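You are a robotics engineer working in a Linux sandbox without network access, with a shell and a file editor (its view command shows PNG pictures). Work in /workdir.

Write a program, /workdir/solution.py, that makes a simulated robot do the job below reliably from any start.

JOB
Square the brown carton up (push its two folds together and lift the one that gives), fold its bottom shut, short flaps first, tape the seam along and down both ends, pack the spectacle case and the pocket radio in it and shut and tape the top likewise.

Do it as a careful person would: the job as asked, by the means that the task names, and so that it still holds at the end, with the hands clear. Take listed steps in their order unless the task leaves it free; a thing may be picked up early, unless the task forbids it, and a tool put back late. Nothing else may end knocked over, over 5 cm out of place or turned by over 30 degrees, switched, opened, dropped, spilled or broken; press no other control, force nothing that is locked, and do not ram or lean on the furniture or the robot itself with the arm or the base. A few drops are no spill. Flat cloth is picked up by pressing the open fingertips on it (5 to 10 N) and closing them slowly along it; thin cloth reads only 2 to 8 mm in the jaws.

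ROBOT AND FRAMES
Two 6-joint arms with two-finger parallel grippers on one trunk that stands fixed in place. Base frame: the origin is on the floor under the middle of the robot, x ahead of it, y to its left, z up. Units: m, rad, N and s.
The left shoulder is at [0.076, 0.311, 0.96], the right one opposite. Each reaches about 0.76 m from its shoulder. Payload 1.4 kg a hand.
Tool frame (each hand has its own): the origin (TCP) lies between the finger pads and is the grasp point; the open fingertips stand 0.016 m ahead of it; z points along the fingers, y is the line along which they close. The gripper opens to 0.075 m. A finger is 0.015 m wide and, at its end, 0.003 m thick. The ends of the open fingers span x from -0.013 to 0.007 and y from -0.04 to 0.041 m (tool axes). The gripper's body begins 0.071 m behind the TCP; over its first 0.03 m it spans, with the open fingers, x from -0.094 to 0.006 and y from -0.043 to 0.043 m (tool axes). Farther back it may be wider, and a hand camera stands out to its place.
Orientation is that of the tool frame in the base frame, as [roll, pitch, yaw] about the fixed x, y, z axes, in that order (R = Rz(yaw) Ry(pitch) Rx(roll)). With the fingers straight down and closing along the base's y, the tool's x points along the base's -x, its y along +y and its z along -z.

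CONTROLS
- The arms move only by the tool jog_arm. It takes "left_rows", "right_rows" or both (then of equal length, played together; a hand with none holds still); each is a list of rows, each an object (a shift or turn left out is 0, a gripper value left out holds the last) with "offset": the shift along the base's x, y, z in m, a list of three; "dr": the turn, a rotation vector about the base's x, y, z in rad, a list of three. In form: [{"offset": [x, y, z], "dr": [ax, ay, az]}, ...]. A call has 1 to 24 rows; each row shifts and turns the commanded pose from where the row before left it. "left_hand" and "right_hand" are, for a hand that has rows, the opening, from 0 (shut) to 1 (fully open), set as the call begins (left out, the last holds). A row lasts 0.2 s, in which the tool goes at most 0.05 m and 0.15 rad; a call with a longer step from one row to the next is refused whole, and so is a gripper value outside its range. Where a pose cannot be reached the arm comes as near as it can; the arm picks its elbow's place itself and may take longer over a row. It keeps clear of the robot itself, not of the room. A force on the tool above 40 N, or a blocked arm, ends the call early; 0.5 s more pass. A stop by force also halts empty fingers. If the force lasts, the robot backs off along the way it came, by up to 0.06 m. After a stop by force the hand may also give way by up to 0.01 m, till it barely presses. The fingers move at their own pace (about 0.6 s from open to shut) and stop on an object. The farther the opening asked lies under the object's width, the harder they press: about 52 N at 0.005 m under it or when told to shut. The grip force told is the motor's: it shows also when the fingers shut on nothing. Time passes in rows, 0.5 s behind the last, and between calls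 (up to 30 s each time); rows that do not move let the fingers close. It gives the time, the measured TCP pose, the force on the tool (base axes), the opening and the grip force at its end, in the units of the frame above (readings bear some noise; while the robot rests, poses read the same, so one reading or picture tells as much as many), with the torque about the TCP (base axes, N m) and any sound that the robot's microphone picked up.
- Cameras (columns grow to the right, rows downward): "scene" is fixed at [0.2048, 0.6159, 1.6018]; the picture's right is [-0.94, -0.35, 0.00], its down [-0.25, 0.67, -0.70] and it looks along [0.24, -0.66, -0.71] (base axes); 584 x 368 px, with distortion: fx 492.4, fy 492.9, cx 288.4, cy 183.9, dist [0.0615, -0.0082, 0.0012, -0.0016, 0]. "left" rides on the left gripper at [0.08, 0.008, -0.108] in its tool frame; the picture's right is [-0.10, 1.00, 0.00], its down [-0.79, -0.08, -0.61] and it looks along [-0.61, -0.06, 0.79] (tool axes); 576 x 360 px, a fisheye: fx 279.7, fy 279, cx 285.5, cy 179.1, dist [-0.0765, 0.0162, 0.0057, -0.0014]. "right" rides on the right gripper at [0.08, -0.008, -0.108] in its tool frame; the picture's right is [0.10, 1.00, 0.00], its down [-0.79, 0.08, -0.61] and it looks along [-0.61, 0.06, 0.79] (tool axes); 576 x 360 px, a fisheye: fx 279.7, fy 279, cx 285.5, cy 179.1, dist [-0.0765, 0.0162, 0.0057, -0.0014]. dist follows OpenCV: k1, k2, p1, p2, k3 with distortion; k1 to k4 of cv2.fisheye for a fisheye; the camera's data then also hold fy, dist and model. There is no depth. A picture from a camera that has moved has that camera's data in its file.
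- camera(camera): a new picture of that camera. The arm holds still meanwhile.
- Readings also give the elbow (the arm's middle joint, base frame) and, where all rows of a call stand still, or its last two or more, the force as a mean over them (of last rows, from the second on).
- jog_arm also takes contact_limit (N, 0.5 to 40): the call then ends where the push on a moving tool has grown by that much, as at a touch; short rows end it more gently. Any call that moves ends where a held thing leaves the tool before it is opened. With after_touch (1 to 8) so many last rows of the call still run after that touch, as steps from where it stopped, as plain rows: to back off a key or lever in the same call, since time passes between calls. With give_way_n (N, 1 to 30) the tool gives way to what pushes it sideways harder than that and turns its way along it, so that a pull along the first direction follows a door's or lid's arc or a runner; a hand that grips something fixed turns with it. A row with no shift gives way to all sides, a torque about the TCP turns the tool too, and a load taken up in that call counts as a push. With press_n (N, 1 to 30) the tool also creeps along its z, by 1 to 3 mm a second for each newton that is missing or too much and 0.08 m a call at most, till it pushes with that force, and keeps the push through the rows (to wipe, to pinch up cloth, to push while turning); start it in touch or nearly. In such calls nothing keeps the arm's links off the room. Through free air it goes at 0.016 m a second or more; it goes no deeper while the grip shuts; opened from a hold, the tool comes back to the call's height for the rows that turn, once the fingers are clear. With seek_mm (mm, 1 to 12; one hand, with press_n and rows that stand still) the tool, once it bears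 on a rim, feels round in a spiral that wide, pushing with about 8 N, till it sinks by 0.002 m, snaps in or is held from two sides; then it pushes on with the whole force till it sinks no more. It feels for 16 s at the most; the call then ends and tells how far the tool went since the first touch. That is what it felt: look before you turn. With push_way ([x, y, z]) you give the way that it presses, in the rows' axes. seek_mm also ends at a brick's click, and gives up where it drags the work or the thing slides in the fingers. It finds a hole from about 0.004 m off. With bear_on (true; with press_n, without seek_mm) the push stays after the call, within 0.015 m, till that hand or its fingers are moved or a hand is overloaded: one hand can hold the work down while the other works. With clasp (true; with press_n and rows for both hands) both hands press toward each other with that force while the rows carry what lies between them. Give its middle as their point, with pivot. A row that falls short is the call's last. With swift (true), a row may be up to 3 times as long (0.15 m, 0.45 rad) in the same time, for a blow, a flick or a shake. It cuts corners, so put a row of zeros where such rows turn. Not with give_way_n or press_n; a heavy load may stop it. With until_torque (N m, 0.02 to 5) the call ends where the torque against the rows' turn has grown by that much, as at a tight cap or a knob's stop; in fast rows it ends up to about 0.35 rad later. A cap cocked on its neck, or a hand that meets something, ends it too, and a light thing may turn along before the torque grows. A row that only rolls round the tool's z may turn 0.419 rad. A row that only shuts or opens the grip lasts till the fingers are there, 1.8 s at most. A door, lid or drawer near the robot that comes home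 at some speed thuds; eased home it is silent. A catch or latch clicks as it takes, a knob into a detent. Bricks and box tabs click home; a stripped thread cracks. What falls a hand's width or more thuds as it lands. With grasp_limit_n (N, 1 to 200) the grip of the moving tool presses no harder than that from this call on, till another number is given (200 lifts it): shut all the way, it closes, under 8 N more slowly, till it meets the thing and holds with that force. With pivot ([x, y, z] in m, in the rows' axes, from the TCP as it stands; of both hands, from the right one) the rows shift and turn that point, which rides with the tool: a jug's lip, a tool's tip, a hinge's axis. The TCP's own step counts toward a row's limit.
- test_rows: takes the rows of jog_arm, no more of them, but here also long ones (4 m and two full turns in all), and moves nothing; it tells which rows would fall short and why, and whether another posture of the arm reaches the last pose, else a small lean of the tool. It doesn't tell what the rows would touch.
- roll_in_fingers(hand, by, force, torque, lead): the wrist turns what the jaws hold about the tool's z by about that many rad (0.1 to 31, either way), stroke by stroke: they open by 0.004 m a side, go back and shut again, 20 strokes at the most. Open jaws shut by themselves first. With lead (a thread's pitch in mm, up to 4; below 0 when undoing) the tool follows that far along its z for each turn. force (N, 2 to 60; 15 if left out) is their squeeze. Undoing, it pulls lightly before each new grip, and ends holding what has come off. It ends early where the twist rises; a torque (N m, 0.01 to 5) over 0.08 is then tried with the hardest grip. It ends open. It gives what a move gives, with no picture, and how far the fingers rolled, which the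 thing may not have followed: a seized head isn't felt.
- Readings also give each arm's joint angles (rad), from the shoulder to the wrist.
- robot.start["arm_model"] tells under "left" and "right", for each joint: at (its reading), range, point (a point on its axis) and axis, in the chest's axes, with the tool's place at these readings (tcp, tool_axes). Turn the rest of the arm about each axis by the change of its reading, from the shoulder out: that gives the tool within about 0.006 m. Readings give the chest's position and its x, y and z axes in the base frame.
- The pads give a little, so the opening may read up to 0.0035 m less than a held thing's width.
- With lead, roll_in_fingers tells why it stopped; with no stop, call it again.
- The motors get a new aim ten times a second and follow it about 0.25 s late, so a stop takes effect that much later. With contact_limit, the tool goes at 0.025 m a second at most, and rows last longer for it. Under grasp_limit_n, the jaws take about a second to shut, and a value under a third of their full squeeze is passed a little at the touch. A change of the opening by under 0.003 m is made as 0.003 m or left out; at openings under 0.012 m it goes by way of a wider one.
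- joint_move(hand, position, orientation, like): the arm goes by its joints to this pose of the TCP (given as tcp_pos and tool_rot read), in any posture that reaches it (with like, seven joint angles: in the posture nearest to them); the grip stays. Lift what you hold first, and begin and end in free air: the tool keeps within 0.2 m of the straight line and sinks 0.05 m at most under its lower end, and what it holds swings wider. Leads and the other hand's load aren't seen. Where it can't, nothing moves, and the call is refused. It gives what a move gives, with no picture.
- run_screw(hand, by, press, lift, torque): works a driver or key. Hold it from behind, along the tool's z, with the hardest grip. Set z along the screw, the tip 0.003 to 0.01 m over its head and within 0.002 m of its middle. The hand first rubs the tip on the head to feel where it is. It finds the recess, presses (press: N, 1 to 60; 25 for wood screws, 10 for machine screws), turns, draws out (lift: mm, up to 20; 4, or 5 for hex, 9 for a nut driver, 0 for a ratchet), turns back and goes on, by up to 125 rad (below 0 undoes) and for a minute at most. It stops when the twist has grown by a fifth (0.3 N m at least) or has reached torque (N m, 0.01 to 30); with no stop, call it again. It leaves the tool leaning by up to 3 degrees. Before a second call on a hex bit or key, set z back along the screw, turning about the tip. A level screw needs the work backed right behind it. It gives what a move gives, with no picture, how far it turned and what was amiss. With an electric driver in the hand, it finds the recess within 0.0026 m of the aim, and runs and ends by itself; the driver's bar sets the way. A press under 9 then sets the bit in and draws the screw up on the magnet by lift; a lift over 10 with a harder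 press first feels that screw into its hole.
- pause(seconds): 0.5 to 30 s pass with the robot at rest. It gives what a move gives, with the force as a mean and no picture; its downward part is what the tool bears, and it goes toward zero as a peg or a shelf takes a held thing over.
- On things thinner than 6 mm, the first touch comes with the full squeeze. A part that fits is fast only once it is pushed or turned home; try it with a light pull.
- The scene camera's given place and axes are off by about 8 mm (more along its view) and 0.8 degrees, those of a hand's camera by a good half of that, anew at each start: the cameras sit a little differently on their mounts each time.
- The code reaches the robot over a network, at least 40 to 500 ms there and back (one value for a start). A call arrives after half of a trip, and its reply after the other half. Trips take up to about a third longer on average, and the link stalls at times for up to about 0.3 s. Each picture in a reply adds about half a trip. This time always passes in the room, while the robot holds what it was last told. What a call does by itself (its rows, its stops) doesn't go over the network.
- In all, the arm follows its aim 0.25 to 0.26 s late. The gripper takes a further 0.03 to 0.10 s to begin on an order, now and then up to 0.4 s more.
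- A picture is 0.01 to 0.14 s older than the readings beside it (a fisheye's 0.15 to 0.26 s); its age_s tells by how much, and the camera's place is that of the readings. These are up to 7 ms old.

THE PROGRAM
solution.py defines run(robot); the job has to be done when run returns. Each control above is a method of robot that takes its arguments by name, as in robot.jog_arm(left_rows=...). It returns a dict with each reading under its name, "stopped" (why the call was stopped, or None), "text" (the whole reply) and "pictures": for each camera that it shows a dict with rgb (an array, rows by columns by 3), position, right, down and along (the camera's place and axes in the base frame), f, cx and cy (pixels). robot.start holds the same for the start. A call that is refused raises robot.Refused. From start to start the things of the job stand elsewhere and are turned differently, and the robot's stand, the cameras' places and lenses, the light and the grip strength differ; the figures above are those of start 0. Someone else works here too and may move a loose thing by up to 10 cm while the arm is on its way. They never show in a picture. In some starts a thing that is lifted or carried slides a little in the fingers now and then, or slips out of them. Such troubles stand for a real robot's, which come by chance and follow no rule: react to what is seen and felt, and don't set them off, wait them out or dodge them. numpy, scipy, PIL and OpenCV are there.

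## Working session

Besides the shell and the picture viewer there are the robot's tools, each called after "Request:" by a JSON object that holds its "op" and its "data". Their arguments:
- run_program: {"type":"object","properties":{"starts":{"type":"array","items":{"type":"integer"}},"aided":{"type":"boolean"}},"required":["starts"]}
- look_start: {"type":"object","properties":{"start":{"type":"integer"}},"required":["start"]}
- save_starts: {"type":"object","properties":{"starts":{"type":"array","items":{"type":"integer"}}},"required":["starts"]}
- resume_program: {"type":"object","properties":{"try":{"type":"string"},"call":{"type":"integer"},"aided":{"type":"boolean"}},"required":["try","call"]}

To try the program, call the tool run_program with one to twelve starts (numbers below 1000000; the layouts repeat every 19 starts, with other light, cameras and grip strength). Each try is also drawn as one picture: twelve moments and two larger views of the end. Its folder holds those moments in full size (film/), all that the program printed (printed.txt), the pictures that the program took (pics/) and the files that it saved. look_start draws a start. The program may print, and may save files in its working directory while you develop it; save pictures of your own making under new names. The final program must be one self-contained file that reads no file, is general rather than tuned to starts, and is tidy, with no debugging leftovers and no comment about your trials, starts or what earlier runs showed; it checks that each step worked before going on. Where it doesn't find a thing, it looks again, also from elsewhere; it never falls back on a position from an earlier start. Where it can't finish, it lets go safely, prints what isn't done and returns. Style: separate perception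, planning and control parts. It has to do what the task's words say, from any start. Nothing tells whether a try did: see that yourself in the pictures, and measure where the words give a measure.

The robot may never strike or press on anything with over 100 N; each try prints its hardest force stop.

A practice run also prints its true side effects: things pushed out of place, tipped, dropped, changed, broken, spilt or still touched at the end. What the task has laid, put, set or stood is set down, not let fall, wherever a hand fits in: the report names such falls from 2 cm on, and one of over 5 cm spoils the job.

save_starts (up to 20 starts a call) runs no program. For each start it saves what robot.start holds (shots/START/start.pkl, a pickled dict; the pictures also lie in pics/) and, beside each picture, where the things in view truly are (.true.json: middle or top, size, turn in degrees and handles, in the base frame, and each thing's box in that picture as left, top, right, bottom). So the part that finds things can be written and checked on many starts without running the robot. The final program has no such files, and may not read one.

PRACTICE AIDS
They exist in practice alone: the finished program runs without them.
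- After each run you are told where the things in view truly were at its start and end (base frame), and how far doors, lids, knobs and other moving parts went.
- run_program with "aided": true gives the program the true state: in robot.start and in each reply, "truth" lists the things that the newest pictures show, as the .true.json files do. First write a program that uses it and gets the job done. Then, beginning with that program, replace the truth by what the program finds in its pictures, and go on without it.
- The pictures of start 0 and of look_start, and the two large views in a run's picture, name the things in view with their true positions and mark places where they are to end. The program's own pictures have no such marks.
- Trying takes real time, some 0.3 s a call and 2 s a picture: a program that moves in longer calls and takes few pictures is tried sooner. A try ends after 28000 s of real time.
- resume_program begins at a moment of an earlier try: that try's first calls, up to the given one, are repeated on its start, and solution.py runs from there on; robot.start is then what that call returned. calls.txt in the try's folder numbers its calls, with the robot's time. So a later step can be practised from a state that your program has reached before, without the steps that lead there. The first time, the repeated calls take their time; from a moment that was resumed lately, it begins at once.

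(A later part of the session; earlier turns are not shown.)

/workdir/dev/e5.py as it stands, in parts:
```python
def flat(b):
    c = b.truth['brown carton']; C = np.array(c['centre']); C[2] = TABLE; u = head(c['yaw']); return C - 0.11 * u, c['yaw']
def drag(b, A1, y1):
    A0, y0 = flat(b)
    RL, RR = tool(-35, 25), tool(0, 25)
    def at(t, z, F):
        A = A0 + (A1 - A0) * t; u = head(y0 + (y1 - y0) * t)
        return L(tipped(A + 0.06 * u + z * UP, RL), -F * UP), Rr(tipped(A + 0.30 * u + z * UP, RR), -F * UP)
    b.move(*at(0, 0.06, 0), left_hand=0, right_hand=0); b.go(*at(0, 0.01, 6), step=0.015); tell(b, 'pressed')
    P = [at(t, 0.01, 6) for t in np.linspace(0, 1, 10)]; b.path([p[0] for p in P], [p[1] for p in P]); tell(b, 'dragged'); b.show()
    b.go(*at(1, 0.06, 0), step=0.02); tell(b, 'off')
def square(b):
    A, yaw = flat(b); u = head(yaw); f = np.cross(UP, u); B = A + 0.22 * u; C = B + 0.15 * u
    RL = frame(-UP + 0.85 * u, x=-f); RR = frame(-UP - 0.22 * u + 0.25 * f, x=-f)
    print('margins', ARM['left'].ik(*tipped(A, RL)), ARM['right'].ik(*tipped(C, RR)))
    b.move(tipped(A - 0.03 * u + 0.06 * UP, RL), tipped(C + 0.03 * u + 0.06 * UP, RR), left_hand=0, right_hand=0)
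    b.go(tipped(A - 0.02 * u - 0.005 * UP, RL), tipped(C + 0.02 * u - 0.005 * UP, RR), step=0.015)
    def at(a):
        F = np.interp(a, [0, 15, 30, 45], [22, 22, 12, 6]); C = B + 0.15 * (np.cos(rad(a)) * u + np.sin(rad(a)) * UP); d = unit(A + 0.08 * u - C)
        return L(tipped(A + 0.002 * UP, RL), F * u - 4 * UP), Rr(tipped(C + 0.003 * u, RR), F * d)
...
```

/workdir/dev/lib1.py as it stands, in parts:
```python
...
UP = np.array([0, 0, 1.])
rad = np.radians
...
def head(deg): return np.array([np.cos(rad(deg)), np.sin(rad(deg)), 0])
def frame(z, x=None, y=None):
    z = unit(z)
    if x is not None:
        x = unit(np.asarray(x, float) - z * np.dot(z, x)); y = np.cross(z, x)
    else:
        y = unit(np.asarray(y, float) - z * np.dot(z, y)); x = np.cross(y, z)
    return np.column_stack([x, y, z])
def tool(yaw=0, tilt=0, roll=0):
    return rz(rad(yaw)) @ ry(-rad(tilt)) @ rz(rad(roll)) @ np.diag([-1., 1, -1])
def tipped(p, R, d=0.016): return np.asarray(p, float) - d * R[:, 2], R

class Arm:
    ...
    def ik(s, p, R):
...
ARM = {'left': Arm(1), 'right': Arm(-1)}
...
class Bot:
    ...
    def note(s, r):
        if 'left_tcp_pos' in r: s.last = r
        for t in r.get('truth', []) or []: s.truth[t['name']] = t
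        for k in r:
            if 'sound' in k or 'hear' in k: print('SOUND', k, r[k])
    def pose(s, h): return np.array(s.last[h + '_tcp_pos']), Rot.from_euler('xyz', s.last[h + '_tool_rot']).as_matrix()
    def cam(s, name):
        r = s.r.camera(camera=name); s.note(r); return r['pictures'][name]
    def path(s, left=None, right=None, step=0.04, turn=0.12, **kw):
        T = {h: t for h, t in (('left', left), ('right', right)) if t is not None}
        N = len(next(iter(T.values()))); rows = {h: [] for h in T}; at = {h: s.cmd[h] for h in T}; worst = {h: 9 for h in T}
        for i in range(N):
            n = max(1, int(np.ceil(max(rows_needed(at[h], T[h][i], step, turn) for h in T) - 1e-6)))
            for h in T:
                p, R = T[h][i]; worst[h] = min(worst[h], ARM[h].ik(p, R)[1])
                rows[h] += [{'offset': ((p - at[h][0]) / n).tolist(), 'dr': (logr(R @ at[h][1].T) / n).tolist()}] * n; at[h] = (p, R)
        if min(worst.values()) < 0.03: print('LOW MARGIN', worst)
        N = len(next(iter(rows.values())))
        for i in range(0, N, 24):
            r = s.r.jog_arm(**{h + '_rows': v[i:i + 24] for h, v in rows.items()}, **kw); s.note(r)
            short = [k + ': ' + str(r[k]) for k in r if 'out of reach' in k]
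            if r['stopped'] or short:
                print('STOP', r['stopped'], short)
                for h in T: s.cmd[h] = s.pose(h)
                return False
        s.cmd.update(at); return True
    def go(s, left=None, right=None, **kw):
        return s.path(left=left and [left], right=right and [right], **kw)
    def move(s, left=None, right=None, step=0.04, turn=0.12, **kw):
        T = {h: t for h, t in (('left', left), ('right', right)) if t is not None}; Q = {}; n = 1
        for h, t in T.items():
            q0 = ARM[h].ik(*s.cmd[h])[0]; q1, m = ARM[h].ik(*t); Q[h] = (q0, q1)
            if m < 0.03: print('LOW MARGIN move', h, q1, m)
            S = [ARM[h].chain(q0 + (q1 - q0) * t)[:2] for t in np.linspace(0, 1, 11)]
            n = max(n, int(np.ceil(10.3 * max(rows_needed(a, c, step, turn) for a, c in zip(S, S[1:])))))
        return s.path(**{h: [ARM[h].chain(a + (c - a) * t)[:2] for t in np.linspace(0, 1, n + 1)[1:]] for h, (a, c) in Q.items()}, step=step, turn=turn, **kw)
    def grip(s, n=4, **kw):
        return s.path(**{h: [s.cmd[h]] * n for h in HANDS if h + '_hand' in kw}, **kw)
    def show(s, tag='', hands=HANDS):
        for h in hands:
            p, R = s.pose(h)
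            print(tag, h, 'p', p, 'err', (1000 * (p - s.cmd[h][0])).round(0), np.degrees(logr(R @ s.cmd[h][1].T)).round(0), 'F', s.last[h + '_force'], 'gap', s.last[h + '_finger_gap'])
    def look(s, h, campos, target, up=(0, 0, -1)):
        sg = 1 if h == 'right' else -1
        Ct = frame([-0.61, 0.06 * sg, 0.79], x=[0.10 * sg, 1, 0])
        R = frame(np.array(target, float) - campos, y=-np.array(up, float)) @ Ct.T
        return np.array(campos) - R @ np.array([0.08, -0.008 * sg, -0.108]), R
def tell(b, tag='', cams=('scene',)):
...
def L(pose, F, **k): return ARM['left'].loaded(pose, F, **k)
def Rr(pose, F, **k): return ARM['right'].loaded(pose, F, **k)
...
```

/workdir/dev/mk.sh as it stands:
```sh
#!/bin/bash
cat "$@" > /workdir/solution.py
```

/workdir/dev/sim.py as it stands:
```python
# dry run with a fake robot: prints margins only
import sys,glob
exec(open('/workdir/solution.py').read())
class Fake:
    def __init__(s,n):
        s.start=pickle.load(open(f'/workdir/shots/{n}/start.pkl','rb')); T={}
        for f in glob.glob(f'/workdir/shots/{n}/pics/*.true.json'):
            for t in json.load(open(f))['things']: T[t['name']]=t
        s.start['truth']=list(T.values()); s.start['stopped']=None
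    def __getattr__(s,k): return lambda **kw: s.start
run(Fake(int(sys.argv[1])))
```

View /workdir/pics/a.png

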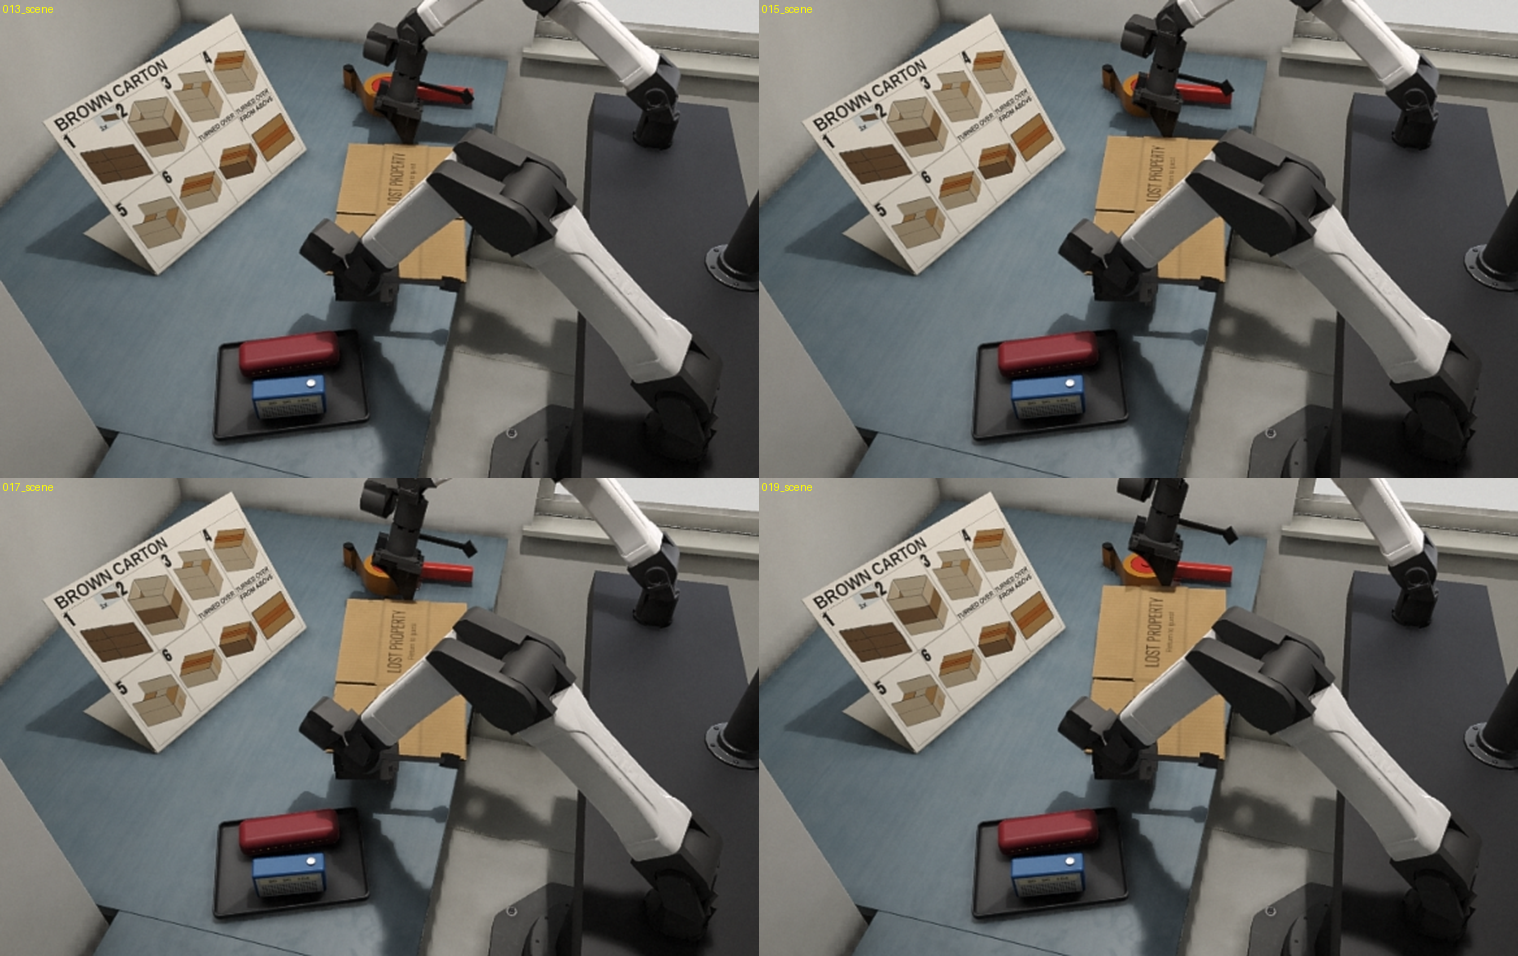

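```bash
cd /workdir/dev
python - <<'E'
s=open('e5.py').read()
open('e6.py','w').write(s[:s.index('def square')]+'''
def angle(b):
    r = b.r.camera(camera='scene'); b.note(r)
    a = [180 - t['now'] if 'back' in t['name'] else t['now'] for t in r['truth'] if t['name'].endswith('wall')]
    return a[0] if a else -1
def edge(P, inward, f, tilt, gap):
    """pose with the lower fingertip's outer edge at P"""
    R = frame(-UP * np.cos(rad(tilt)) + inward * np.sin(rad(tilt)), x=-f); up = R[:, 1] * np.sign(R[2, 1])
    return tipped(P + up * (gap / 2 + 0.003), R)
def attempt(b, lt, lg, rt, rg, rz_):
    A, yaw = flat(b); u = head(yaw); f = np.cross(UP, u); C = A + 0.37 * u
    def Lp(d, z): return edge(A - d * u + z * UP, u, f, lt, lg)
    def Rp(d, z): return edge(C + d * u + z * UP, -u, f, rt, rg) if rg >= 0 else tipped(C + d * u + (z + 0.004) * UP, tool(yaw + 180 - 12, rt))
    b.move(Lp(0.025, 0.03), Rp(0.025, 0.03), left_hand=lg / 0.075, right_hand=max(rg, 0) / 0.075)
    b.go(L(Lp(0.02, 0), -3 * UP), Rr(Rp(0.02, 0), -3 * UP), step=0.012)
    b.go(L(Lp(0.003, 0), 6 * u - 3 * UP), Rr(Rp(0.003, rz_), -6 * u - (0 if rz_ else 3) * UP), step=0.008)
    o = []
    for F in (10, 14, 18, 24):
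        b.go(L(Lp(0.003, 0), F * u - 3 * UP), Rr(Rp(0.003, 0.02), -F * u), step=0.01); a = angle(b); o.append(a)
        if a > 5: break
    print((lt, lg, rt, rg, rz_), o, 'gap', b.last['right_finger_gap'], flush=True)
    b.go(L(Lp(0.003, 0), 2 * u - 2 * UP), Rr(Rp(0.003, 0.0), -2 * u), step=0.012)
    b.go(Lp(0.025, 0.01), Rp(0.025, 0.01), step=0.02); print('   rest', angle(b))
def run(robot):
    b = Bot(robot)
    if 'brown carton' not in b.truth: b.cam('left'); b.cam('right')
    A, y = flat(b); M = A + 0.185 * head(y) + [0, -0.01, 0]
    for v in [(45, 0, 33, -1, 0), (45, 0, 45, 0.006, 0), (45, 0.03, 45, 0.006, 0), (45, 0.03, 45, 0.009, 0), (45, 0, 45, 0, 0.005), (45, 0.03, 33, -1, 0), (45, 0.03, 45, 0, 0), (45, 0.03, 20, 0, 0), (55, 0, 55, 0.005, 0)]:
        attempt(b, *v)
''')
E
./mk.sh lib1.py e6.py; python sim.py 11 | grep -a -i "margin"
```

```text
LOW MARGIN move right [-0.3061  1.5557 -1.3306  1.6831  0.7237 -0.4872] -0.14710824362543073
LOW MARGIN {'left': np.float64(0.7784487524547732), 'right': np.float64(-0.1471082283848184)}
LOW MARGIN {'left': np.float64(0.8086603820775834), 'right': np.float64(-0.050159566929812716)}
LOW MARGIN {'left': np.float64(0.7644867022584414), 'right': np.float64(-0.0633904969791943)}
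LOW MARGIN {'left': np.float64(0.7215298942803751), 'right': np.float64(-0.158212159540827)}
LOW MARGIN {'left': np.float64(0.6785730863023091), 'right': np.float64(-0.18320508362516952)}
LOW MARGIN {'left': np.float64(0.6356162783242425), 'right': np.float64(-0.20819800770945962)}
LOW MARGIN {'left': np.float64(0.5711810663571432), 'right': np.float64(-0.2456873938359041)}
LOW MARGIN {'left': np.float64(0.7792461450231986), 'right': np.float64(-0.06967832369362226)}
LOW MARGIN {'left': np.float64(0.7784487524547732), 'right': np.float64(-0.12110350675596848)}
LOW MARGIN move right [-0.3061  1.5557 -1.3306  1.6831  0.7237 -0.4872] -0.14710824362543073
LOW MARGIN {'left': np.float64(0.7836416944459353), 'right': np.float64(-0.1471082283848184)}
LOW MARGIN {'left': np.float64(0.799869601079416), 'right': np.float64(-0.050159566929812716)}
LOW MARGIN {'left': np.float64(0.7629753377750781), 'right': np.float64(-0.0633904969791943)}
LOW MARGIN {'left': np.float64(0.7294204486480143), 'right': np.float64(-0.158212159540827)}
LOW MARGIN {'left': np.float64(0.6873396135103921), 'right': np.float64(-0.18320508362516952)}
LOW MARGIN {'left': np.float64(0.6452587783727702), 'right': np.float64(-0.20819800770945962)}
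LOW MARGIN {'left': np.float64(0.5821375256663368), 'right': np.float64(-0.2456873938359041)}
LOW MARGIN {'left': np.float64(0.766032240243868), 'right': np.float64(-0.06967832369362226)}
LOW MARGIN {'left': np.float64(0.7836416944459353), 'right': np.float64(-0.12110350675596848)}
LOW MARGIN move right [-0.3042  1.5536 -1.3306  1.6836  0.7243 -0.4848] -0.14762070133969152
LOW MARGIN {'left': np.float64(0.7836416944459353), 'right': np.float64(-0.1476206760659955)}
LOW MARGIN {'left': np.float64(0.799869601079416), 'right': np.float64(-0.05069681254225378)}
LOW MARGIN {'left': np.float64(0.7629753377750781), 'right': np.float64(-0.06366569329617766)}
LOW MARGIN {'left': np.float64(0.7294204486480143), 'right': np.float64(-0.1582813911882961)}
LOW MARGIN {'left': np.float64(0.6873396135103921), 'right': np.float64(-0.18313096698601639)}
LOW MARGIN {'left': np.float64(0.6452587783727702), 'right': np.float64(-0.20798054278380507)}
LOW MARGIN {'left': np.float64(0.5821375256663368), 'right': np.float64(-0.24525490648051163)}
LOW MARGIN {'left': np.float64(0.766032240243868), 'right': np.float64(-0.0699974015023801)}
LOW MARGIN {'left': np.float64(0.7836416944459353), 'right': np.float64(-0.11604808914722153)}
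LOW MARGIN move right [-0.3098  1.5599 -1.3306  1.6821  0.7225 -0.4919] -0.1460786598293411
LOW MARGIN {'left': np.float64(0.7784487524547732), 'right': np.float64(-0.1460786598293411)}
LOW MARGIN {'left': np.float64(0.8086603820775834), 'right': np.float64(-0.04908284363734916)}
LOW MARGIN {'left': np.float64(0.7644867022584414), 'right': np.float64(-0.10392509864126209)}
LOW MARGIN {'left': np.float64(0.7215298942803751), 'right': np.float64(-0.15806658109115768)}
LOW MARGIN {'left': np.float64(0.6785730863023091), 'right': np.float64(-0.1833451456543469)}
LOW MARGIN {'left': np.float64(0.6356162783242425), 'right': np.float64(-0.208623710217418)}
LOW MARGIN {'left': np.float64(0.5711810663571432), 'right': np.float64(-0.2465415570620082)}
LOW MARGIN {'left': np.float64(0.7792461450231986), 'right': np.float64(-0.0690363108293588)}
LOW MARGIN {'left': np.float64(0.7784487524547732), 'right': np.float64(-0.13132543058430257)}
LOW MARGIN {'left': np.float64(0.7788482095310163), 'right': np.float64(-0.05340808462458346)}
LOW MARGIN move right [-0.3098  1.5599 -1.3306  1.6821  0.7225 -0.4919] -0.1460786598293411
LOW MARGIN {'left': np.float64(0.7836416944459353), 'right': np.float64(-0.1460786598293411)}
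LOW MARGIN {'left': np.float64(0.799869601079416), 'right': np.float64(-0.04908284363734916)}
LOW MARGIN {'left': np.float64(0.7629753377750781), 'right': np.float64(-0.06283609479459207)}
LOW MARGIN {'left': np.float64(0.7294204486480143), 'right': np.float64(-0.15806658109115768)}
LOW MARGIN {'left': np.float64(0.6873396135103921), 'right': np.float64(-0.1833451456543469)}
LOW MARGIN {'left': np.float64(0.6452587783727702), 'right': np.float64(-0.208623710217418)}
LOW MARGIN {'left': np.float64(0.5821375256663368), 'right': np.float64(-0.2465415570620082)}
LOW MARGIN {'left': np.float64(0.766032240243868), 'right': np.float64(-0.0690363108293588)}
LOW MARGIN {'left': np.float64(0.7836416944459353), 'right': np.float64(-0.13132543058430257)}
LOW MARGIN {'left': np.float64(0.7836416944459353), 'right': np.float64(-0.0009172467447400301)}
LOW MARGIN move right [-0.344   1.6094 -1.3306  1.7959  0.8567 -0.6303] -0.3154157939027247
LOW MARGIN {'left': np.float64(0.6026114220995605), 'right': np.float64(-0.25989361523625254)}
LOW MARGIN {'left': np.float64(0.6501617244642239), 'right': np.float64(-0.1569305049449521)}
LOW MARGIN {'left': np.float64(0.6110617360944073), 'right': np.float64(-0.16359586928233538)}
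LOW MARGIN {'left': np.float64(0.5782767586724324), 'right': np.float64(-0.26253183934865865)}
LOW MARGIN {'left': np.float64(0.5454917812504576), 'right': np.float64(-0.2864362801267304)}
LOW MARGIN {'left': np.float64(0.5127068038284828), 'right': np.float64(-0.31034072090486964)}
LOW MARGIN {'left': np.float64(0.4635293376955205), 'right': np.float64(-0.3461973820720403)}
LOW MARGIN {'left': np.float64(0.6291243610361031), 'right': np.float64(-0.17766092742615536)}
LOW MARGIN {'left': np.float64(0.6026114220995608), 'right': np.float64(-0.3267689745807889)}
```

Request:
{"op": "run_program", "data": {"starts": [11,12], "aided": true}}

```text
start 11: the program ran to its end; ended at 112 s after 88 calls; force stops 0; side effects: carton left is still touched; carton right is still touched; tape gun is still touched; picture: runs/013_start11/film.png
truly, at the start (base frame, m): brown carton middle [0.494, -0.051, 0.737], turned -87.0 degrees; spectacle case middle [0.577, 0.24, 0.757], turned 114.0 degrees; brown carton inside top [0.455, -0.053, 0.813], turned -87.0 degrees; pocket radio middle [0.546, 0.316, 0.77], turned -160.0 degrees; brown carton back bottom flap middle [0.418, -0.205, 0.746], turned to 0.0 degrees (shut 90.0, open 0.0); red tape gun middle [0.56, -0.484, 0.764], turned 4.0 degrees; brown carton back wall middle [0.502, -0.201, 0.746], turned to 178.0 degrees (shut 90.0, open 0.0); brown carton back top flap middle [0.586, -0.197, 0.746], turned to 0.0 degrees (shut 90.0, open 0.0)
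truly, at the end (base frame, m): brown carton middle [0.506, -0.049, 0.737], turned -88.0 degrees; spectacle case middle [0.585, 0.232, 0.757], turned 112.0 degrees; brown carton inside top [0.466, -0.05, 0.813], turned -88.0 degrees; pocket radio middle [0.546, 0.316, 0.77], turned -160.0 degrees; brown carton left wall middle [0.505, -0.013, 0.747], turned to 5.0 degrees (shut 90.0, open 0.0); brown carton right wall middle [0.513, -0.234, 0.743], turned to 5.0 degrees (shut 90.0, open 0.0); brown carton right bottom flap middle [0.433, -0.236, 0.743], turned to -0.0 degrees (shut 90.0, open 0.0); brown carton left top flap middle [0.584, -0.01, 0.747], turned to 0.1 degrees (shut 90.0, open 0.0); brown carton left bottom flap middle [0.425, -0.016, 0.747], turned to 0.1 degrees (shut 90.0, open 0.0); brown carton back wall middle [0.512, -0.198, 0.754], turned to 175.0 degrees (shut 90.0, open 0.0); brown carton right top flap middle [0.593, -0.23, 0.743], turned to 0.2 degrees (shut 90.0, open 0.0); brown carton back bottom flap middle [0.428, -0.201, 0.754], turned to 0.0 degrees (shut 90.0, open 0.0); brown carton front top flap middle [0.59, -0.045, 0.737], turned to 0.2 degrees (shut 90.0, open 0.0); brown carton front bottom flap middle [0.422, -0.052, 0.737], turned to 0.2 degrees (shut 90.0, open 0.0); brown carton back top flap middle [0.595, -0.195, 0.754], turned to 0.0 degrees (shut 90.0, open 0.0); red tape gun middle [0.567, -0.477, 0.764], turned 5.0 degrees
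truly, parts that move: brown carton back bottom flap turns from 90 (shut) to 0 (open) degrees: 0 at the start, 0 to 0 on the way, 0 at the end; brown carton back wall turns from 90 (shut) to 0 (open) degrees: 178 at the start, 157.6 to 178 on the way, 175 at the end; brown carton back top flap turns from 90 (shut) to 0 (open) degrees: 0 at the start, 0 to 0 on the way, 0 at the end; brown carton left wall turns from 90 (shut) to 0 (open) degrees: 2 at the start, 2 to 22.4 on the way, 5 at the end; brown carton left bottom flap turns from 90 (shut) to 0 (open) degrees: 0 at the start, 0 to 0.1 on the way, 0.1 at the end; brown carton left top flap turns from 90 (shut) to 0 (open) degrees: 0 at the start, 0 to 0.1 on the way, 0.1 at the end; brown carton front bottom flap turns from 90 (shut) to 0 (open) degrees: 0 at the start, 0 to 0.3 on the way, 0.2 at the end; brown carton front top flap turns from 90 (shut) to 0 (open) degrees: 0 at the start, 0 to 0.2 on the way, 0.2 at the end
W MARGIN move right [-0.3028  1.5597 -1.3306  1.6764  0.7248 -0.4831] -0.17681473717995555
LOW MARGIN {'left': np.float64(0.7222564820516153), 'right': np.float64(-0.14037403177619856)}
LOW MARGIN {'left': np.float64(0.7408953803913176), 'right': np.float64(-0.04422431090255907)}
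LOW MARGIN {'left': np.float64(0.7057956606737675), 'right': np.float64(-0.057259549296710954)}
STOP stopped in row 6 (right hand): the arm was blocked (hand on something outside); the commanded pose is now the measured one []
LOW MARGIN {'left': np.float64(0.6994061467629165), 'right': np.float64(-0.1512958766933834)}
(45, 0.03, 45, 0, 0) [17.3] gap 0.0
LOW MARGIN {'left': np.float64(0.7084753835257906), 'right': np.float64(-0.06361163859972008)}
LOW MARGIN {'left': np.float64(0.7376613813945143), 'right': np.float64(-0.17834224474580496)}
STOP None ['right hand out of reach, approached as far as the arm can: row 1 (row 1: joint 4 at its end (1 is at the shoulder); short by 0.006 m and 0.0 rad)']
   rest 9.8
LOW MARGIN {'left': np.float64(0.6020989149507899), 'right': np.float64(0.024432885212550826)}
(45, 0.03, 20, 0, 0) [13.2] gap 0.0
   rest 5.1
LOW MARGIN move right [-0.343   1.6079 -1.3306  1.7785  0.8654 -0.6055] -0.3490863581977699
LOW MARGIN {'left': np.float64(0.5972208270032656), 'right': np.float64(-0.24250819395599477)}
STOP None ['right hand out of reach, approached as far as the arm can: row 5 (row 5: joint 4 at its end (1 is at the shoulder); short by 0.006 m and 0.105 rad)']
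LOW MARGIN {'left': np.float64(0.6446674956453834), 'right': np.float64(-0.1406956701566302)}
LOW MARGIN {'left': np.float64(0.6028613151867378), 'right': np.float64(-0.1450149837779029)}
LOW MARGIN {'left': np.float64(0.5690361486717096), 'right': np.float64(-0.24153555283564776)}
STOP None ['right hand out of reach, approached as far as the arm can: row 1 (row 1: joint 4 at its end (1 is at the shoulder); short by 0.009 m and 0.017 rad)']
(55, 0, 55, 0.005, 0) [5.4] gap 0.0056
LOW MARGIN {'left': np.float64(0.6218466210390828), 'right': np.float64(-0.15908505642698456)}
STOP None ['right hand out of reach, approached as far as the arm can: row 2 (row 2: joint 4 at its end (1 is at the shoulder); short by 0.005 m and 0.035 rad)']
LOW MARGIN {'left': np.float64(0.5972208270032656), 'right': np.float64(-0.360130977315376)}
STOP None ['right hand out of reach, approached as far as the arm can: row 1 (row 1: joint 4 at its end (1 is at the shoulder); short by 0.017 m and 0.035 rad)']
   rest 5.0

start 12: the program ran to its end; ended at 151 s after 112 calls; force stops 0; side effects: carton back is still touched; tape gun is still touched; picture: runs/013_start12/film.png
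truly, at the start (base frame, m): brown carton middle [0.532, -0.202, 0.737], turned -92.0 degrees; spectacle case middle [0.5, 0.057, 0.757], turned 117.0 degrees; brown carton inside top [0.492, -0.2, 0.813], turned -92.0 degrees; pocket radio middle [0.465, 0.131, 0.77], turned -157.0 degrees; brown carton front bottom flap middle [0.448, -0.198, 0.737], turned to 0.0 degrees (shut 90.0, open 0.0); brown carton back bottom flap middle [0.442, -0.348, 0.746], turned to 0.0 degrees (shut 90.0, open 0.0); brown carton left bottom flap middle [0.454, -0.163, 0.743], turned to 0.0 degrees (shut 90.0, open 0.0); brown carton back wall middle [0.526, -0.351, 0.746], turned to 178.0 degrees (shut 90.0, open 0.0); brown carton left wall middle [0.533, -0.167, 0.743], turned to 2.0 degrees (shut 90.0, open 0.0); brown carton left top flap middle [0.613, -0.17, 0.743], turned to 0.0 degrees (shut 90.0, open 0.0); brown carton front top flap middle [0.616, -0.205, 0.737], turned to 0.0 degrees (shut 90.0, open 0.0); brown carton back top flap middle [0.61, -0.355, 0.746], turned to 0.0 degrees (shut 90.0, open 0.0); lost property tray middle [0.483, 0.093, 0.742], turned 115.0 degrees
truly, at the end (base frame, m): brown carton middle [0.559, -0.312, 0.741], turned -127.0 degrees; spectacle case middle [0.464, 0.062, 0.757], turned 107.0 degrees; brown carton inside top [0.526, -0.29, 0.817], turned -127.0 degrees; pocket radio middle [0.457, 0.118, 0.77], turned -165.0 degrees; brown carton right wall middle [0.447, -0.459, 0.737], turned to 2.0 degrees (shut 90.0, open 0.0); brown carton right bottom flap middle [0.384, -0.411, 0.737], turned to 0.8 degrees (shut 90.0, open 0.0); brown carton back wall middle [0.469, -0.431, 0.744], turned to 178.0 degrees (shut 90.0, open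 0.0); brown carton back bottom flap middle [0.402, -0.381, 0.745], turned to -0.7 degrees (shut 90.0, open 0.0); brown carton back top flap middle [0.536, -0.482, 0.745], turned to -0.2 degrees (shut 90.0, open 0.0); lost property tray middle [0.469, 0.078, 0.742], turned 107.0 degrees; brown carton left bottom flap middle [0.516, -0.236, 0.748], turned to -0.2 degrees (shut 90.0, open 0.0); brown carton front bottom flap middle [0.492, -0.261, 0.741], turned to 0.7 degrees (shut 90.0, open 0.0); red tape gun middle [0.551, -0.669, 0.764], turned -21.0 degrees; brown carton front top flap middle [0.626, -0.362, 0.741], turned to 0.4 degrees (shut 90.0, open 0.0); brown carton left wall middle [0.58, -0.284, 0.748], turned to 2.0 degrees (shut 90.0, open 0.0); brown carton left top flap middle [0.644, -0.332, 0.748], turned to 0.0 degrees (shut 90.0, open 0.0)
truly, parts that move: brown carton front bottom flap turns from 90 (shut) to 0 (open) degrees: 0 at the start, 0 to 0.7 on the way, 0.7 at the end; brown carton back bottom flap turns from 90 (shut) to 0 (open) degrees: 0 at the start, -1.4 to 0.4 on the way, -0.7 at the end; brown carton left bottom flap turns from 90 (shut) to 0 (open) degrees: 0 at the start, -0.3 to 0 on the way, -0.2 at the end; brown carton back wall turns from 90 (shut) to 0 (open) degrees: 178 at the start, 169 to 178 on the way, 178 at the end; brown carton left wall turns from 90 (shut) to 0 (open) degrees: 2 at the start, 2 to 11 on the way, 2 at the end; brown carton left top flap turns from 90 (shut) to 0 (open) degrees: 0 at the start, 0 to 0 on the way, 0 at the end; brown carton front top flap turns from 90 (shut) to 0 (open) degrees: 0 at the start, 0 to 0.4 on the way, 0.4 at the end; brown carton back top flap turns from 90 (shut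) to 0 (open) degrees: 0 at the start, -0.2 to 0 on the way, -0.2 at the end
15912806)}
LOW MARGIN {'left': np.float64(2.4849112786329286e-05), 'right': np.float64(0.9264825456387968)}
LOW MARGIN {'left': np.float64(5.684329102306762e-05), 'right': np.float64(0.9531415516644333)}
LOW MARGIN {'left': np.float64(8.409547425092256e-05), 'right': np.float64(0.8940326568368806)}
LOW MARGIN {'left': np.float64(-0.008835426601895069), 'right': np.float64(0.9023630641312912)}
LOW MARGIN {'left': np.float64(-0.024827318548609423), 'right': np.float64(0.8836042356355985)}
LOW MARGIN {'left': np.float64(-0.04881515646862722), 'right': np.float64(0.7820562209256746)}
(45, 0.03, 20, 0, 0) [2.0, 2.0, 2.0, 2.0] gap 0.0
LOW MARGIN {'left': np.float64(1.77312175642097e-05), 'right': np.float64(0.9339328301419267)}
LOW MARGIN {'left': np.float64(-3.3860542545238568), 'right': np.float64(0.881611932907016)}
STOP None ["left hand out of reach, approached as far as the arm can: row 1 (row 1: the arm can't take that pose from this posture; short by 0.014 m and 0.0 rad)"]
   rest 2.0
LOW MARGIN move left [-0.5286  1.5907 -1.3306  1.5929 -0.9308  0.3468] -3.3201354677278427
LOW MARGIN {'left': np.float64(-0.05686664398990393), 'right': np.float64(0.49742860789872134)}
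LOW MARGIN {'left': np.float64(2.298173054526842e-05), 'right': np.float64(0.6077987182891555)}
LOW MARGIN {'left': np.float64(4.8575092677083376e-05), 'right': np.float64(0.5709571984725833)}
LOW MARGIN {'left': np.float64(6.935394575635634e-05), 'right': np.float64(0.486029454223071)}
LOW MARGIN {'left': np.float64(-0.006017778663386597), 'right': np.float64(0.4418244281736865)}
LOW MARGIN {'left': np.float64(-0.01856331931041444), 'right': np.float64(0.3976194021243018)}
STOP None ['left hand out of reach, approached as far as the arm can: row 1 (row 1: joint 4 at its end (1 is at the shoulder); short by 0.007 m and 0.035 rad)']
LOW MARGIN {'left': np.float64(-0.037381630280854505), 'right': np.float64(0.3313118630502254)}
STOP None ['left hand out of reach, approached as far as the arm can: row 4 (row 4: joint 4 at its end (1 is at the shoulder); short by 0.008 m and 0.035 rad)']
(55, 0, 55, 0.005, 0) [2.0, 2.0, 2.0, 2.0] gap 0.0059
LOW MARGIN {'left': np.float64(1.5738917937824226e-05), 'right': np.float64(0.5744395063218397)}
LOW MARGIN {'left': np.float64(-3.3264769709488506), 'right': np.float64(0.538203103158827)}
STOP None ['left hand out of reach, approached as far as the arm can: row 1 (row 1: joint 4 at its end (1 is at the shoulder); short by 0.019 m and 0.0 rad)']
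   rest 2.0
```

```bash
cd /workdir; grep -a -v "MARGIN" runs/013_start11/printed.txt | cut -c1-110 | grep -v "out of reach"; echo; grep -a -v "MARGIN\|STOP" runs/013_start12/printed.txt | cut -c1-110
```

```text
(45, 0, 33, -1, 0) [7.2] gap 0.0
   rest 2.0
(45, 0, 45, 0.006, 0) [2.4, 6.4] gap 0.0052
   rest 3.2
STOP stopped in row 6 (right hand): the arm was blocked (hand on something outside); the commanded pose is now
(45, 0.03, 45, 0.006, 0) [2.0, 2.4, 2.1, 2.6] gap 0.0078
   rest 2.0
(45, 0.03, 45, 0.009, 0) [2.0, 11.4] gap 0.0074
   rest 2.0
(45, 0, 45, 0, 0.005) [2.0, 2.0, 2.0, 13.1] gap 0.0
   rest 9.2
(45, 0.03, 33, -1, 0) [10.2] gap 0.0
   rest 15.4
STOP stopped in row 6 (right hand): the arm was blocked (hand on something outside); the commanded pose is now
(45, 0.03, 45, 0, 0) [17.3] gap 0.0
   rest 9.8
(45, 0.03, 20, 0, 0) [13.2] gap 0.0
   rest 5.1
(55, 0, 55, 0.005, 0) [5.4] gap 0.0056
   rest 5.0

(45, 0, 33, -1, 0) [3.5, 11.0] gap 0.0
   rest 2.0
(45, 0, 45, 0.006, 0) [2.0, 2.0, 2.0, 2.0] gap 0.0064
   rest 2.0
(45, 0.03, 45, 0.006, 0) [2.3, 10.3] gap 0.0073
   rest 7.5
(45, 0.03, 45, 0.009, 0) [7.4] gap 0.0098
   rest 7.5
(45, 0, 45, 0, 0.005) [2.0, 2.0, 2.0, 2.0] gap 0.0053
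   rest 2.0
(45, 0.03, 33, -1, 0) [2.0, 2.0, 2.0, 2.0] gap 0.0
   rest 2.0
(45, 0.03, 45, 0, 0) [2.0, 2.0, 2.0, 2.0] gap 0.0
   rest 2.0
(45, 0.03, 20, 0, 0) [2.0, 2.0, 2.0, 2.0] gap 0.0
   rest 2.0
(55, 0, 55, 0.005, 0) [2.0, 2.0, 2.0, 2.0] gap 0.0059
   rest 2.0
```

```bash
cd /workdir/dev; python - <<'E'
s=open('lib1.py').read()
s=s.replace("if min(worst.values()) < 0.03: print('LOW MARGIN', worst)","if min(worst.values()) < 0.0: print('LOW MARGIN', {k: round(float(v), 2) for k, v in worst.items()})")
s=s.replace("            if m < 0.03: print('LOW MARGIN move', h, q1, m)\n","")
s=s.replace("print('STOP', r['stopped'], short)","print('STOP', str(r['stopped'])[:90], str(short)[-110:])")
open('lib1.py','w').write(s)
s=open('e6.py').read()
open('e6.py','w').write(s[:s.index('def edge')]+'''
TIP = np.array([[x, y, 0.016] for x in (-0.013, 0.007) for y in (-0.003, 0.003)])
def corner(P, inward, f, xt, yt, off):
    """pose with the tip's lowest corner at P's height and its leading corner over P"""
    hd = np.cos(rad(off)) * f + np.sin(rad(off)) * inward; side = np.cos(rad(off)) * inward - np.sin(rad(off)) * f
    z = -UP * np.cos(rad(xt)) + hd * np.sin(rad(xt)); x = -hd * np.cos(rad(xt)) - UP * np.sin(rad(xt))
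    R = frame(z * np.cos(rad(yt)) + side * np.sin(rad(yt)), x=x); T = TIP @ R.T; lead = T[np.argmax(T @ inward + 0.3 * T[:, 2])]
    return P - np.array([lead[0], lead[1], T[:, 2].min()]), R
def attempt(b, lv, rv):
    A, yaw = flat(b); u = head(yaw); f = np.cross(UP, u); C = A + 0.37 * u
    def Lp(d, z): return corner(A - d * u + z * UP, u, f, *lv)
    def Rp(d, z): return corner(C + d * u + z * UP, -u, f, *rv)
    b.move(Lp(0.018, 0.03), Rp(0.018, 0.03), left_hand=0, right_hand=0)
    b.go(L(Lp(0.018, 0), -3 * UP), Rr(Rp(0.018, 0), -3 * UP), step=0.012)
    b.go(L(Lp(0.0, 0), 6 * u - 3 * UP), Rr(Rp(0.0, 0), -6 * u - 3 * UP), step=0.008)
    o = []
    for F in (11, 16, 23):
        b.go(L(Lp(0.0, 0), F * u - 3 * UP), Rr(Rp(0.0, 0.015), -F * u), step=0.01); a = angle(b); o.append(a)
        if a > 5: break
    b.go(L(Lp(0.0, 0), 2 * u - 2 * UP), Rr(Rp(0.0, 0.0), -2 * u - 3 * UP), step=0.012)
    b.go(Lp(0.018, 0.01), Rp(0.018, 0.01), step=0.02); print(lv, rv, o, 'rest', angle(b))
def run(robot):
    b = Bot(robot)
    A, y = flat(b); M = A + 0.185 * head(y); M[0] = 0.44; M[1] += 0.015
    drag(b, M - 0.185 * head(-90), -90)
    for lv in ((0, 45, 0), (5, 33, 10)):
        for rv in ((28, 15, 30), (20, 25, 15), (25, 10, 50), (12, 28, 20), (22, 0, 65)):
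            attempt(b, lv, rv)
''')
s=open('e6.py').read().replace("; tell(b, 'pressed')","").replace("; tell(b, 'dragged'); b.show()","")
open('e6.py','w').write(s)
E
./mk.sh lib1.py e6.py; for s in 11 8 18; do python sim.py $s | grep -a -i "margin" | sort | uniq -c | head -5; echo; done
```

```text
      1 LOW MARGIN {'left': 0.87, 'right': -0.02}
      1 LOW MARGIN {'left': 0.87, 'right': -0.11}
      1 LOW MARGIN {'left': 0.87, 'right': -0.45}
      1 LOW MARGIN {'left': 0.91, 'right': -0.01}
      1 LOW MARGIN {'left': 0.91, 'right': -0.36}
```

Request:
{"op": "run_program", "data": {"starts": [11,8], "aided": true}}

```text
start 11: the program ran to its end; ended at 155 s after 113 calls; force stops 1, the hardest at 40 N; side effects: none; picture: runs/014_start11/film.png
truly, at the start (base frame, m): brown carton middle [0.494, -0.051, 0.737], turned -87.0 degrees; spectacle case middle [0.577, 0.24, 0.757], turned 114.0 degrees; brown carton inside top [0.455, -0.053, 0.813], turned -87.0 degrees; pocket radio middle [0.546, 0.316, 0.77], turned -160.0 degrees; brown carton back bottom flap middle [0.418, -0.205, 0.746], turned to 0.0 degrees (shut 90.0, open 0.0); red tape gun middle [0.56, -0.484, 0.764], turned 4.0 degrees; brown carton back wall middle [0.502, -0.201, 0.746], turned to 178.0 degrees (shut 90.0, open 0.0); brown carton back top flap middle [0.586, -0.197, 0.746], turned to 0.0 degrees (shut 90.0, open 0.0)
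truly, at the end (base frame, m): brown carton middle [0.454, -0.044, 0.737], turned -89.0 degrees; spectacle case middle [0.577, 0.24, 0.757], turned 114.0 degrees; brown carton inside top [0.414, -0.044, 0.813], turned -89.0 degrees; pocket radio middle [0.546, 0.316, 0.77], turned -160.0 degrees; brown carton left wall middle [0.454, -0.009, 0.743], turned to 2.0 degrees (shut 90.0, open 0.0); brown carton right wall middle [0.456, -0.229, 0.739], turned to 2.0 degrees (shut 90.0, open 0.0); brown carton left bottom flap middle [0.374, -0.01, 0.743], turned to 0.0 degrees (shut 90.0, open 0.0); brown carton right bottom flap middle [0.376, -0.23, 0.739], turned to -0.0 degrees (shut 90.0, open 0.0); brown carton right top flap middle [0.536, -0.228, 0.739], turned to -0.0 degrees (shut 90.0, open 0.0); brown carton left top flap middle [0.534, -0.008, 0.743], turned to 0.0 degrees (shut 90.0, open 0.0); brown carton back wall middle [0.456, -0.194, 0.746], turned to 178.0 degrees (shut 90.0, open 0.0); brown carton front bottom flap middle [0.37, -0.045, 0.737], turned to 0.0 degrees (shut 90.0, open 0.0); brown carton back bottom flap middle [0.372, -0.195, 0.746], turned to 0.0 degrees (shut 90.0, open 0.0); brown carton back top flap middle [0.54, -0.193, 0.746], turned to 0.0 degrees (shut 90.0, open 0.0); brown carton front top flap middle [0.538, -0.043, 0.737], turned to 0.1 degrees (shut 90.0, open 0.0); red tape gun middle [0.56, -0.484, 0.764], turned 4.0 degrees
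truly, parts that move: brown carton back bottom flap turns from 90 (shut) to 0 (open) degrees: 0 at the start, 0 to 0 on the way, 0 at the end; brown carton back wall turns from 90 (shut) to 0 (open) degrees: 178 at the start, 169.6 to 178 on the way, 178 at the end; brown carton back top flap turns from 90 (shut) to 0 (open) degrees: 0 at the start, 0 to 0 on the way, 0 at the end; brown carton left wall turns from 90 (shut) to 0 (open) degrees: 2 at the start, 2 to 10.4 on the way, 2 at the end; brown carton left bottom flap turns from 90 (shut) to 0 (open) degrees: 0 at the start, 0 to 0 on the way, 0 at the end; brown carton left top flap turns from 90 (shut) to 0 (open) degrees: 0 at the start, 0 to 0 on the way, 0 at the end; brown carton front bottom flap turns from 90 (shut) to 0 (open) degrees: 0 at the start, 0 to 0 on the way, 0 at the end; brown carton front top flap turns from 90 (shut) to 0 (open) degrees: 0 at the start, 0 to 0.1 on the way, 0.1 at the end
[off] t=11 c=[0.468, -0.043, 0.737] yaw=-88.0 tilt=0 lw=2 kbf=0 kw=178 lbf=0 fbf=0 ltf=0 ktf=0 ftf=0 F [0.6, -0.8, -1.0] [0.2, -0.5, -0.9]
(0, 45, 0) (28, 15, 30) [2.0, 8.6] rest 2.0
(0, 45, 0) (20, 25, 15) [2.0, 2.0, 10.4] rest 2.0
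(0, 45, 0) (25, 10, 50) [2.0, 8.2] rest 2.0
STOP stopped in row 6 (left hand): the force on the tool passed its limit at 40 N (the readings []
(0, 45, 0) (12, 28, 20) [6.3] rest 2.0
(0, 45, 0) (22, 0, 65) [2.0, 2.0, 9.8] rest 2.0
(5, 33, 10) (28, 15, 30) [2.0, 7.3] rest 2.0
(5, 33, 10) (20, 25, 15) [2.0, 2.0, 8.4] rest 2.0
(5, 33, 10) (25, 10, 50) [2.0, 7.1] rest 2.0
(5, 33, 10) (12, 28, 20) [2.0, 2.0, 2.0] rest 2.0
(5, 33, 10) (22, 0, 65) [2.0, 2.0, 7.3] rest 2.0

start 8: the program ran to its end; ended at 135 s after 113 calls; force stops 0; side effects: found tray was pushed out of place; picture: runs/014_start8/film.png
truly, at the start (base frame, m): brown carton middle [0.479, 0.015, 0.737], turned -93.0 degrees; spectacle case middle [0.58, 0.296, 0.757], turned -105.0 degrees; brown carton inside top [0.44, 0.017, 0.813], turned -93.0 degrees; pocket radio middle [0.556, 0.218, 0.77], turned -19.0 degrees; red tape gun middle [0.519, -0.489, 0.764], turned -15.0 degrees; brown carton right bottom flap middle [0.391, -0.166, 0.739], turned to -0.0 degrees (shut 90.0, open 0.0); brown carton back bottom flap middle [0.389, -0.131, 0.746], turned to 0.0 degrees (shut 90.0, open 0.0); brown carton back wall middle [0.473, -0.135, 0.746], turned to 178.0 degrees (shut 90.0, open 0.0); brown carton back top flap middle [0.556, -0.138, 0.746], turned to 0.0 degrees (shut 90.0, open 0.0)
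truly, at the end (base frame, m): brown carton middle [0.466, 0.077, 0.737], turned -99.0 degrees; spectacle case middle [0.613, 0.356, 0.757], turned -114.0 degrees; brown carton inside top [0.427, 0.083, 0.813], turned -99.0 degrees; pocket radio middle [0.634, 0.275, 0.754], turned -34.0 degrees; brown carton left wall middle [0.472, 0.112, 0.743], turned to 2.0 degrees (shut 90.0, open 0.0); brown carton right wall middle [0.438, -0.106, 0.739], turned to 2.0 degrees (shut 90.0, open 0.0); brown carton left bottom flap middle [0.392, 0.124, 0.743], turned to 0.0 degrees (shut 90.0, open 0.0); brown carton right bottom flap middle [0.359, -0.094, 0.739], turned to -0.0 degrees (shut 90.0, open 0.0); brown carton left top flap middle [0.551, 0.1, 0.743], turned to 0.0 degrees (shut 90.0, open 0.0); brown carton right top flap middle [0.518, -0.118, 0.739], turned to -0.0 degrees (shut 90.0, open 0.0); brown carton back wall middle [0.444, -0.071, 0.746], turned to 178.0 degrees (shut 90.0, open 0.0); lost property tray middle [0.592, 0.31, 0.742], turned -114.0 degrees; brown carton front bottom flap middle [0.383, 0.09, 0.737], turned to 0.0 degrees (shut 90.0, open 0.0); brown carton back bottom flap middle [0.361, -0.059, 0.746], turned to 0.0 degrees (shut 90.0, open 0.0); brown carton front top flap middle [0.549, 0.064, 0.737], turned to 0.0 degrees (shut 90.0, open 0.0); brown carton back top flap middle [0.527, -0.084, 0.746], turned to 0.0 degrees (shut 90.0, open 0.0)
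truly, parts that move: brown carton right bottom flap turns from 90 (shut) to 0 (open) degrees: -0 at the start, -0 to -0 on the way, -0 at the end; brown carton back bottom flap turns from 90 (shut) to 0 (open) degrees: 0 at the start, 0 to 0 on the way, 0 at the end; brown carton back wall turns from 90 (shut) to 0 (open) degrees: 178 at the start, 170.1 to 178 on the way, 178 at the end; brown carton back top flap turns from 90 (shut) to 0 (open) degrees: 0 at the start, 0 to 0 on the way, 0 at the end; brown carton left wall turns from 90 (shut) to 0 (open) degrees: 2 at the start, 2 to 9.9 on the way, 2 at the end; brown carton left bottom flap turns from 90 (shut) to 0 (open) degrees: 0 at the start, 0 to 0 on the way, 0 at the end; brown carton left top flap turns from 90 (shut) to 0 (open) degrees: 0 at the start, 0 to 0 on the way, 0 at the end; brown carton front bottom flap turns from 90 (shut) to 0 (open) degrees: 0 at the start, 0 to 0 on the way, 0 at the end
[off] t=10 c=[0.466, 0.023, 0.737] yaw=-90.0 tilt=0 lw=2 kw=178 rbf=-0 lbf=0 kbf=0 fbf=0 ltf=0 ktf=0 ftf=0 F [-1.3, 1.1, -1.7] [-3.0, -1.3, 0.0]
(0, 45, 0) (28, 15, 30) [2.0, 2.0, 2.0] rest 2.0
(0, 45, 0) (20, 25, 15) [2.0, 2.0, 2.0] rest 2.0
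(0, 45, 0) (25, 10, 50) [2.0, 2.0, 2.0] rest 2.0
(0, 45, 0) (12, 28, 20) [2.0, 2.0, 2.0] rest 2.0
(0, 45, 0) (22, 0, 65) [2.0, 2.0, 2.0] rest 2.0
(5, 33, 10) (28, 15, 30) [2.0, 2.0, 2.0] rest 2.0
(5, 33, 10) (20, 25, 15) [5.3] rest 2.0
(5, 33, 10) (25, 10, 50) [7.5] rest 2.0
(5, 33, 10) (12, 28, 20) [2.0, 2.0, 9.9] rest 2.0
(5, 33, 10) (22, 0, 65) [6.7] rest 2.0
```

```bash
cd /workdir/dev
cat > e7.py <<'E'
def run(robot):
    b = Bot(robot)
    P = np.array([0.45, -0.10, 1.05]); cam = np.array([0.40, 0.17, 1.0])
    lp = b.look('left', cam, P + [-0.06, 0, 0], up=(0, 0, -1)); print(ARM['left'].ik(*lp))
    for R, g in ((tool(0, 80), 1), (tool(0, 80, 90), 1), (tool(0, 80, 90), 0), (tool(0, 80, -90), 0)):
        print(ARM['right'].ik(P, R)[1])
        b.move(lp, (P, R), right_hand=g, left_hand=1); b.grip(right_hand=g); c = b.cam('left'); print(repr(b.pose('right')[0]), b.last['right_tool_rot'])
E
./mk.sh lib1.py e7.py; python sim.py 11
```

```text
(array([-0.3747,  0.2228,  0.0889,  0.6899, -0.9945,  0.8196]), np.float64(0.541456310725486))
0.8187369467585661
array([ 0.2794, -0.4402,  0.9589]) [-3.131, -0.003, 3.14]
0.6743496002120153
array([ 0.2794, -0.4402,  0.9589]) [-3.131, -0.003, 3.14]
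0.6743496002120153
array([ 0.2794, -0.4402,  0.9589]) [-3.131, -0.003, 3.14]
0.3700277604385178
array([ 0.2794, -0.4402,  0.9589]) [-3.131, -0.003, 3.14]
```

```bash
cd /workdir/dev; sed -i 's/\[0.40, 0.17, 1.0\]/[0.40, 0.20, 1.02]/' e7.py; ./mk.sh lib1.py e7.py
```

```text
(no output)
```

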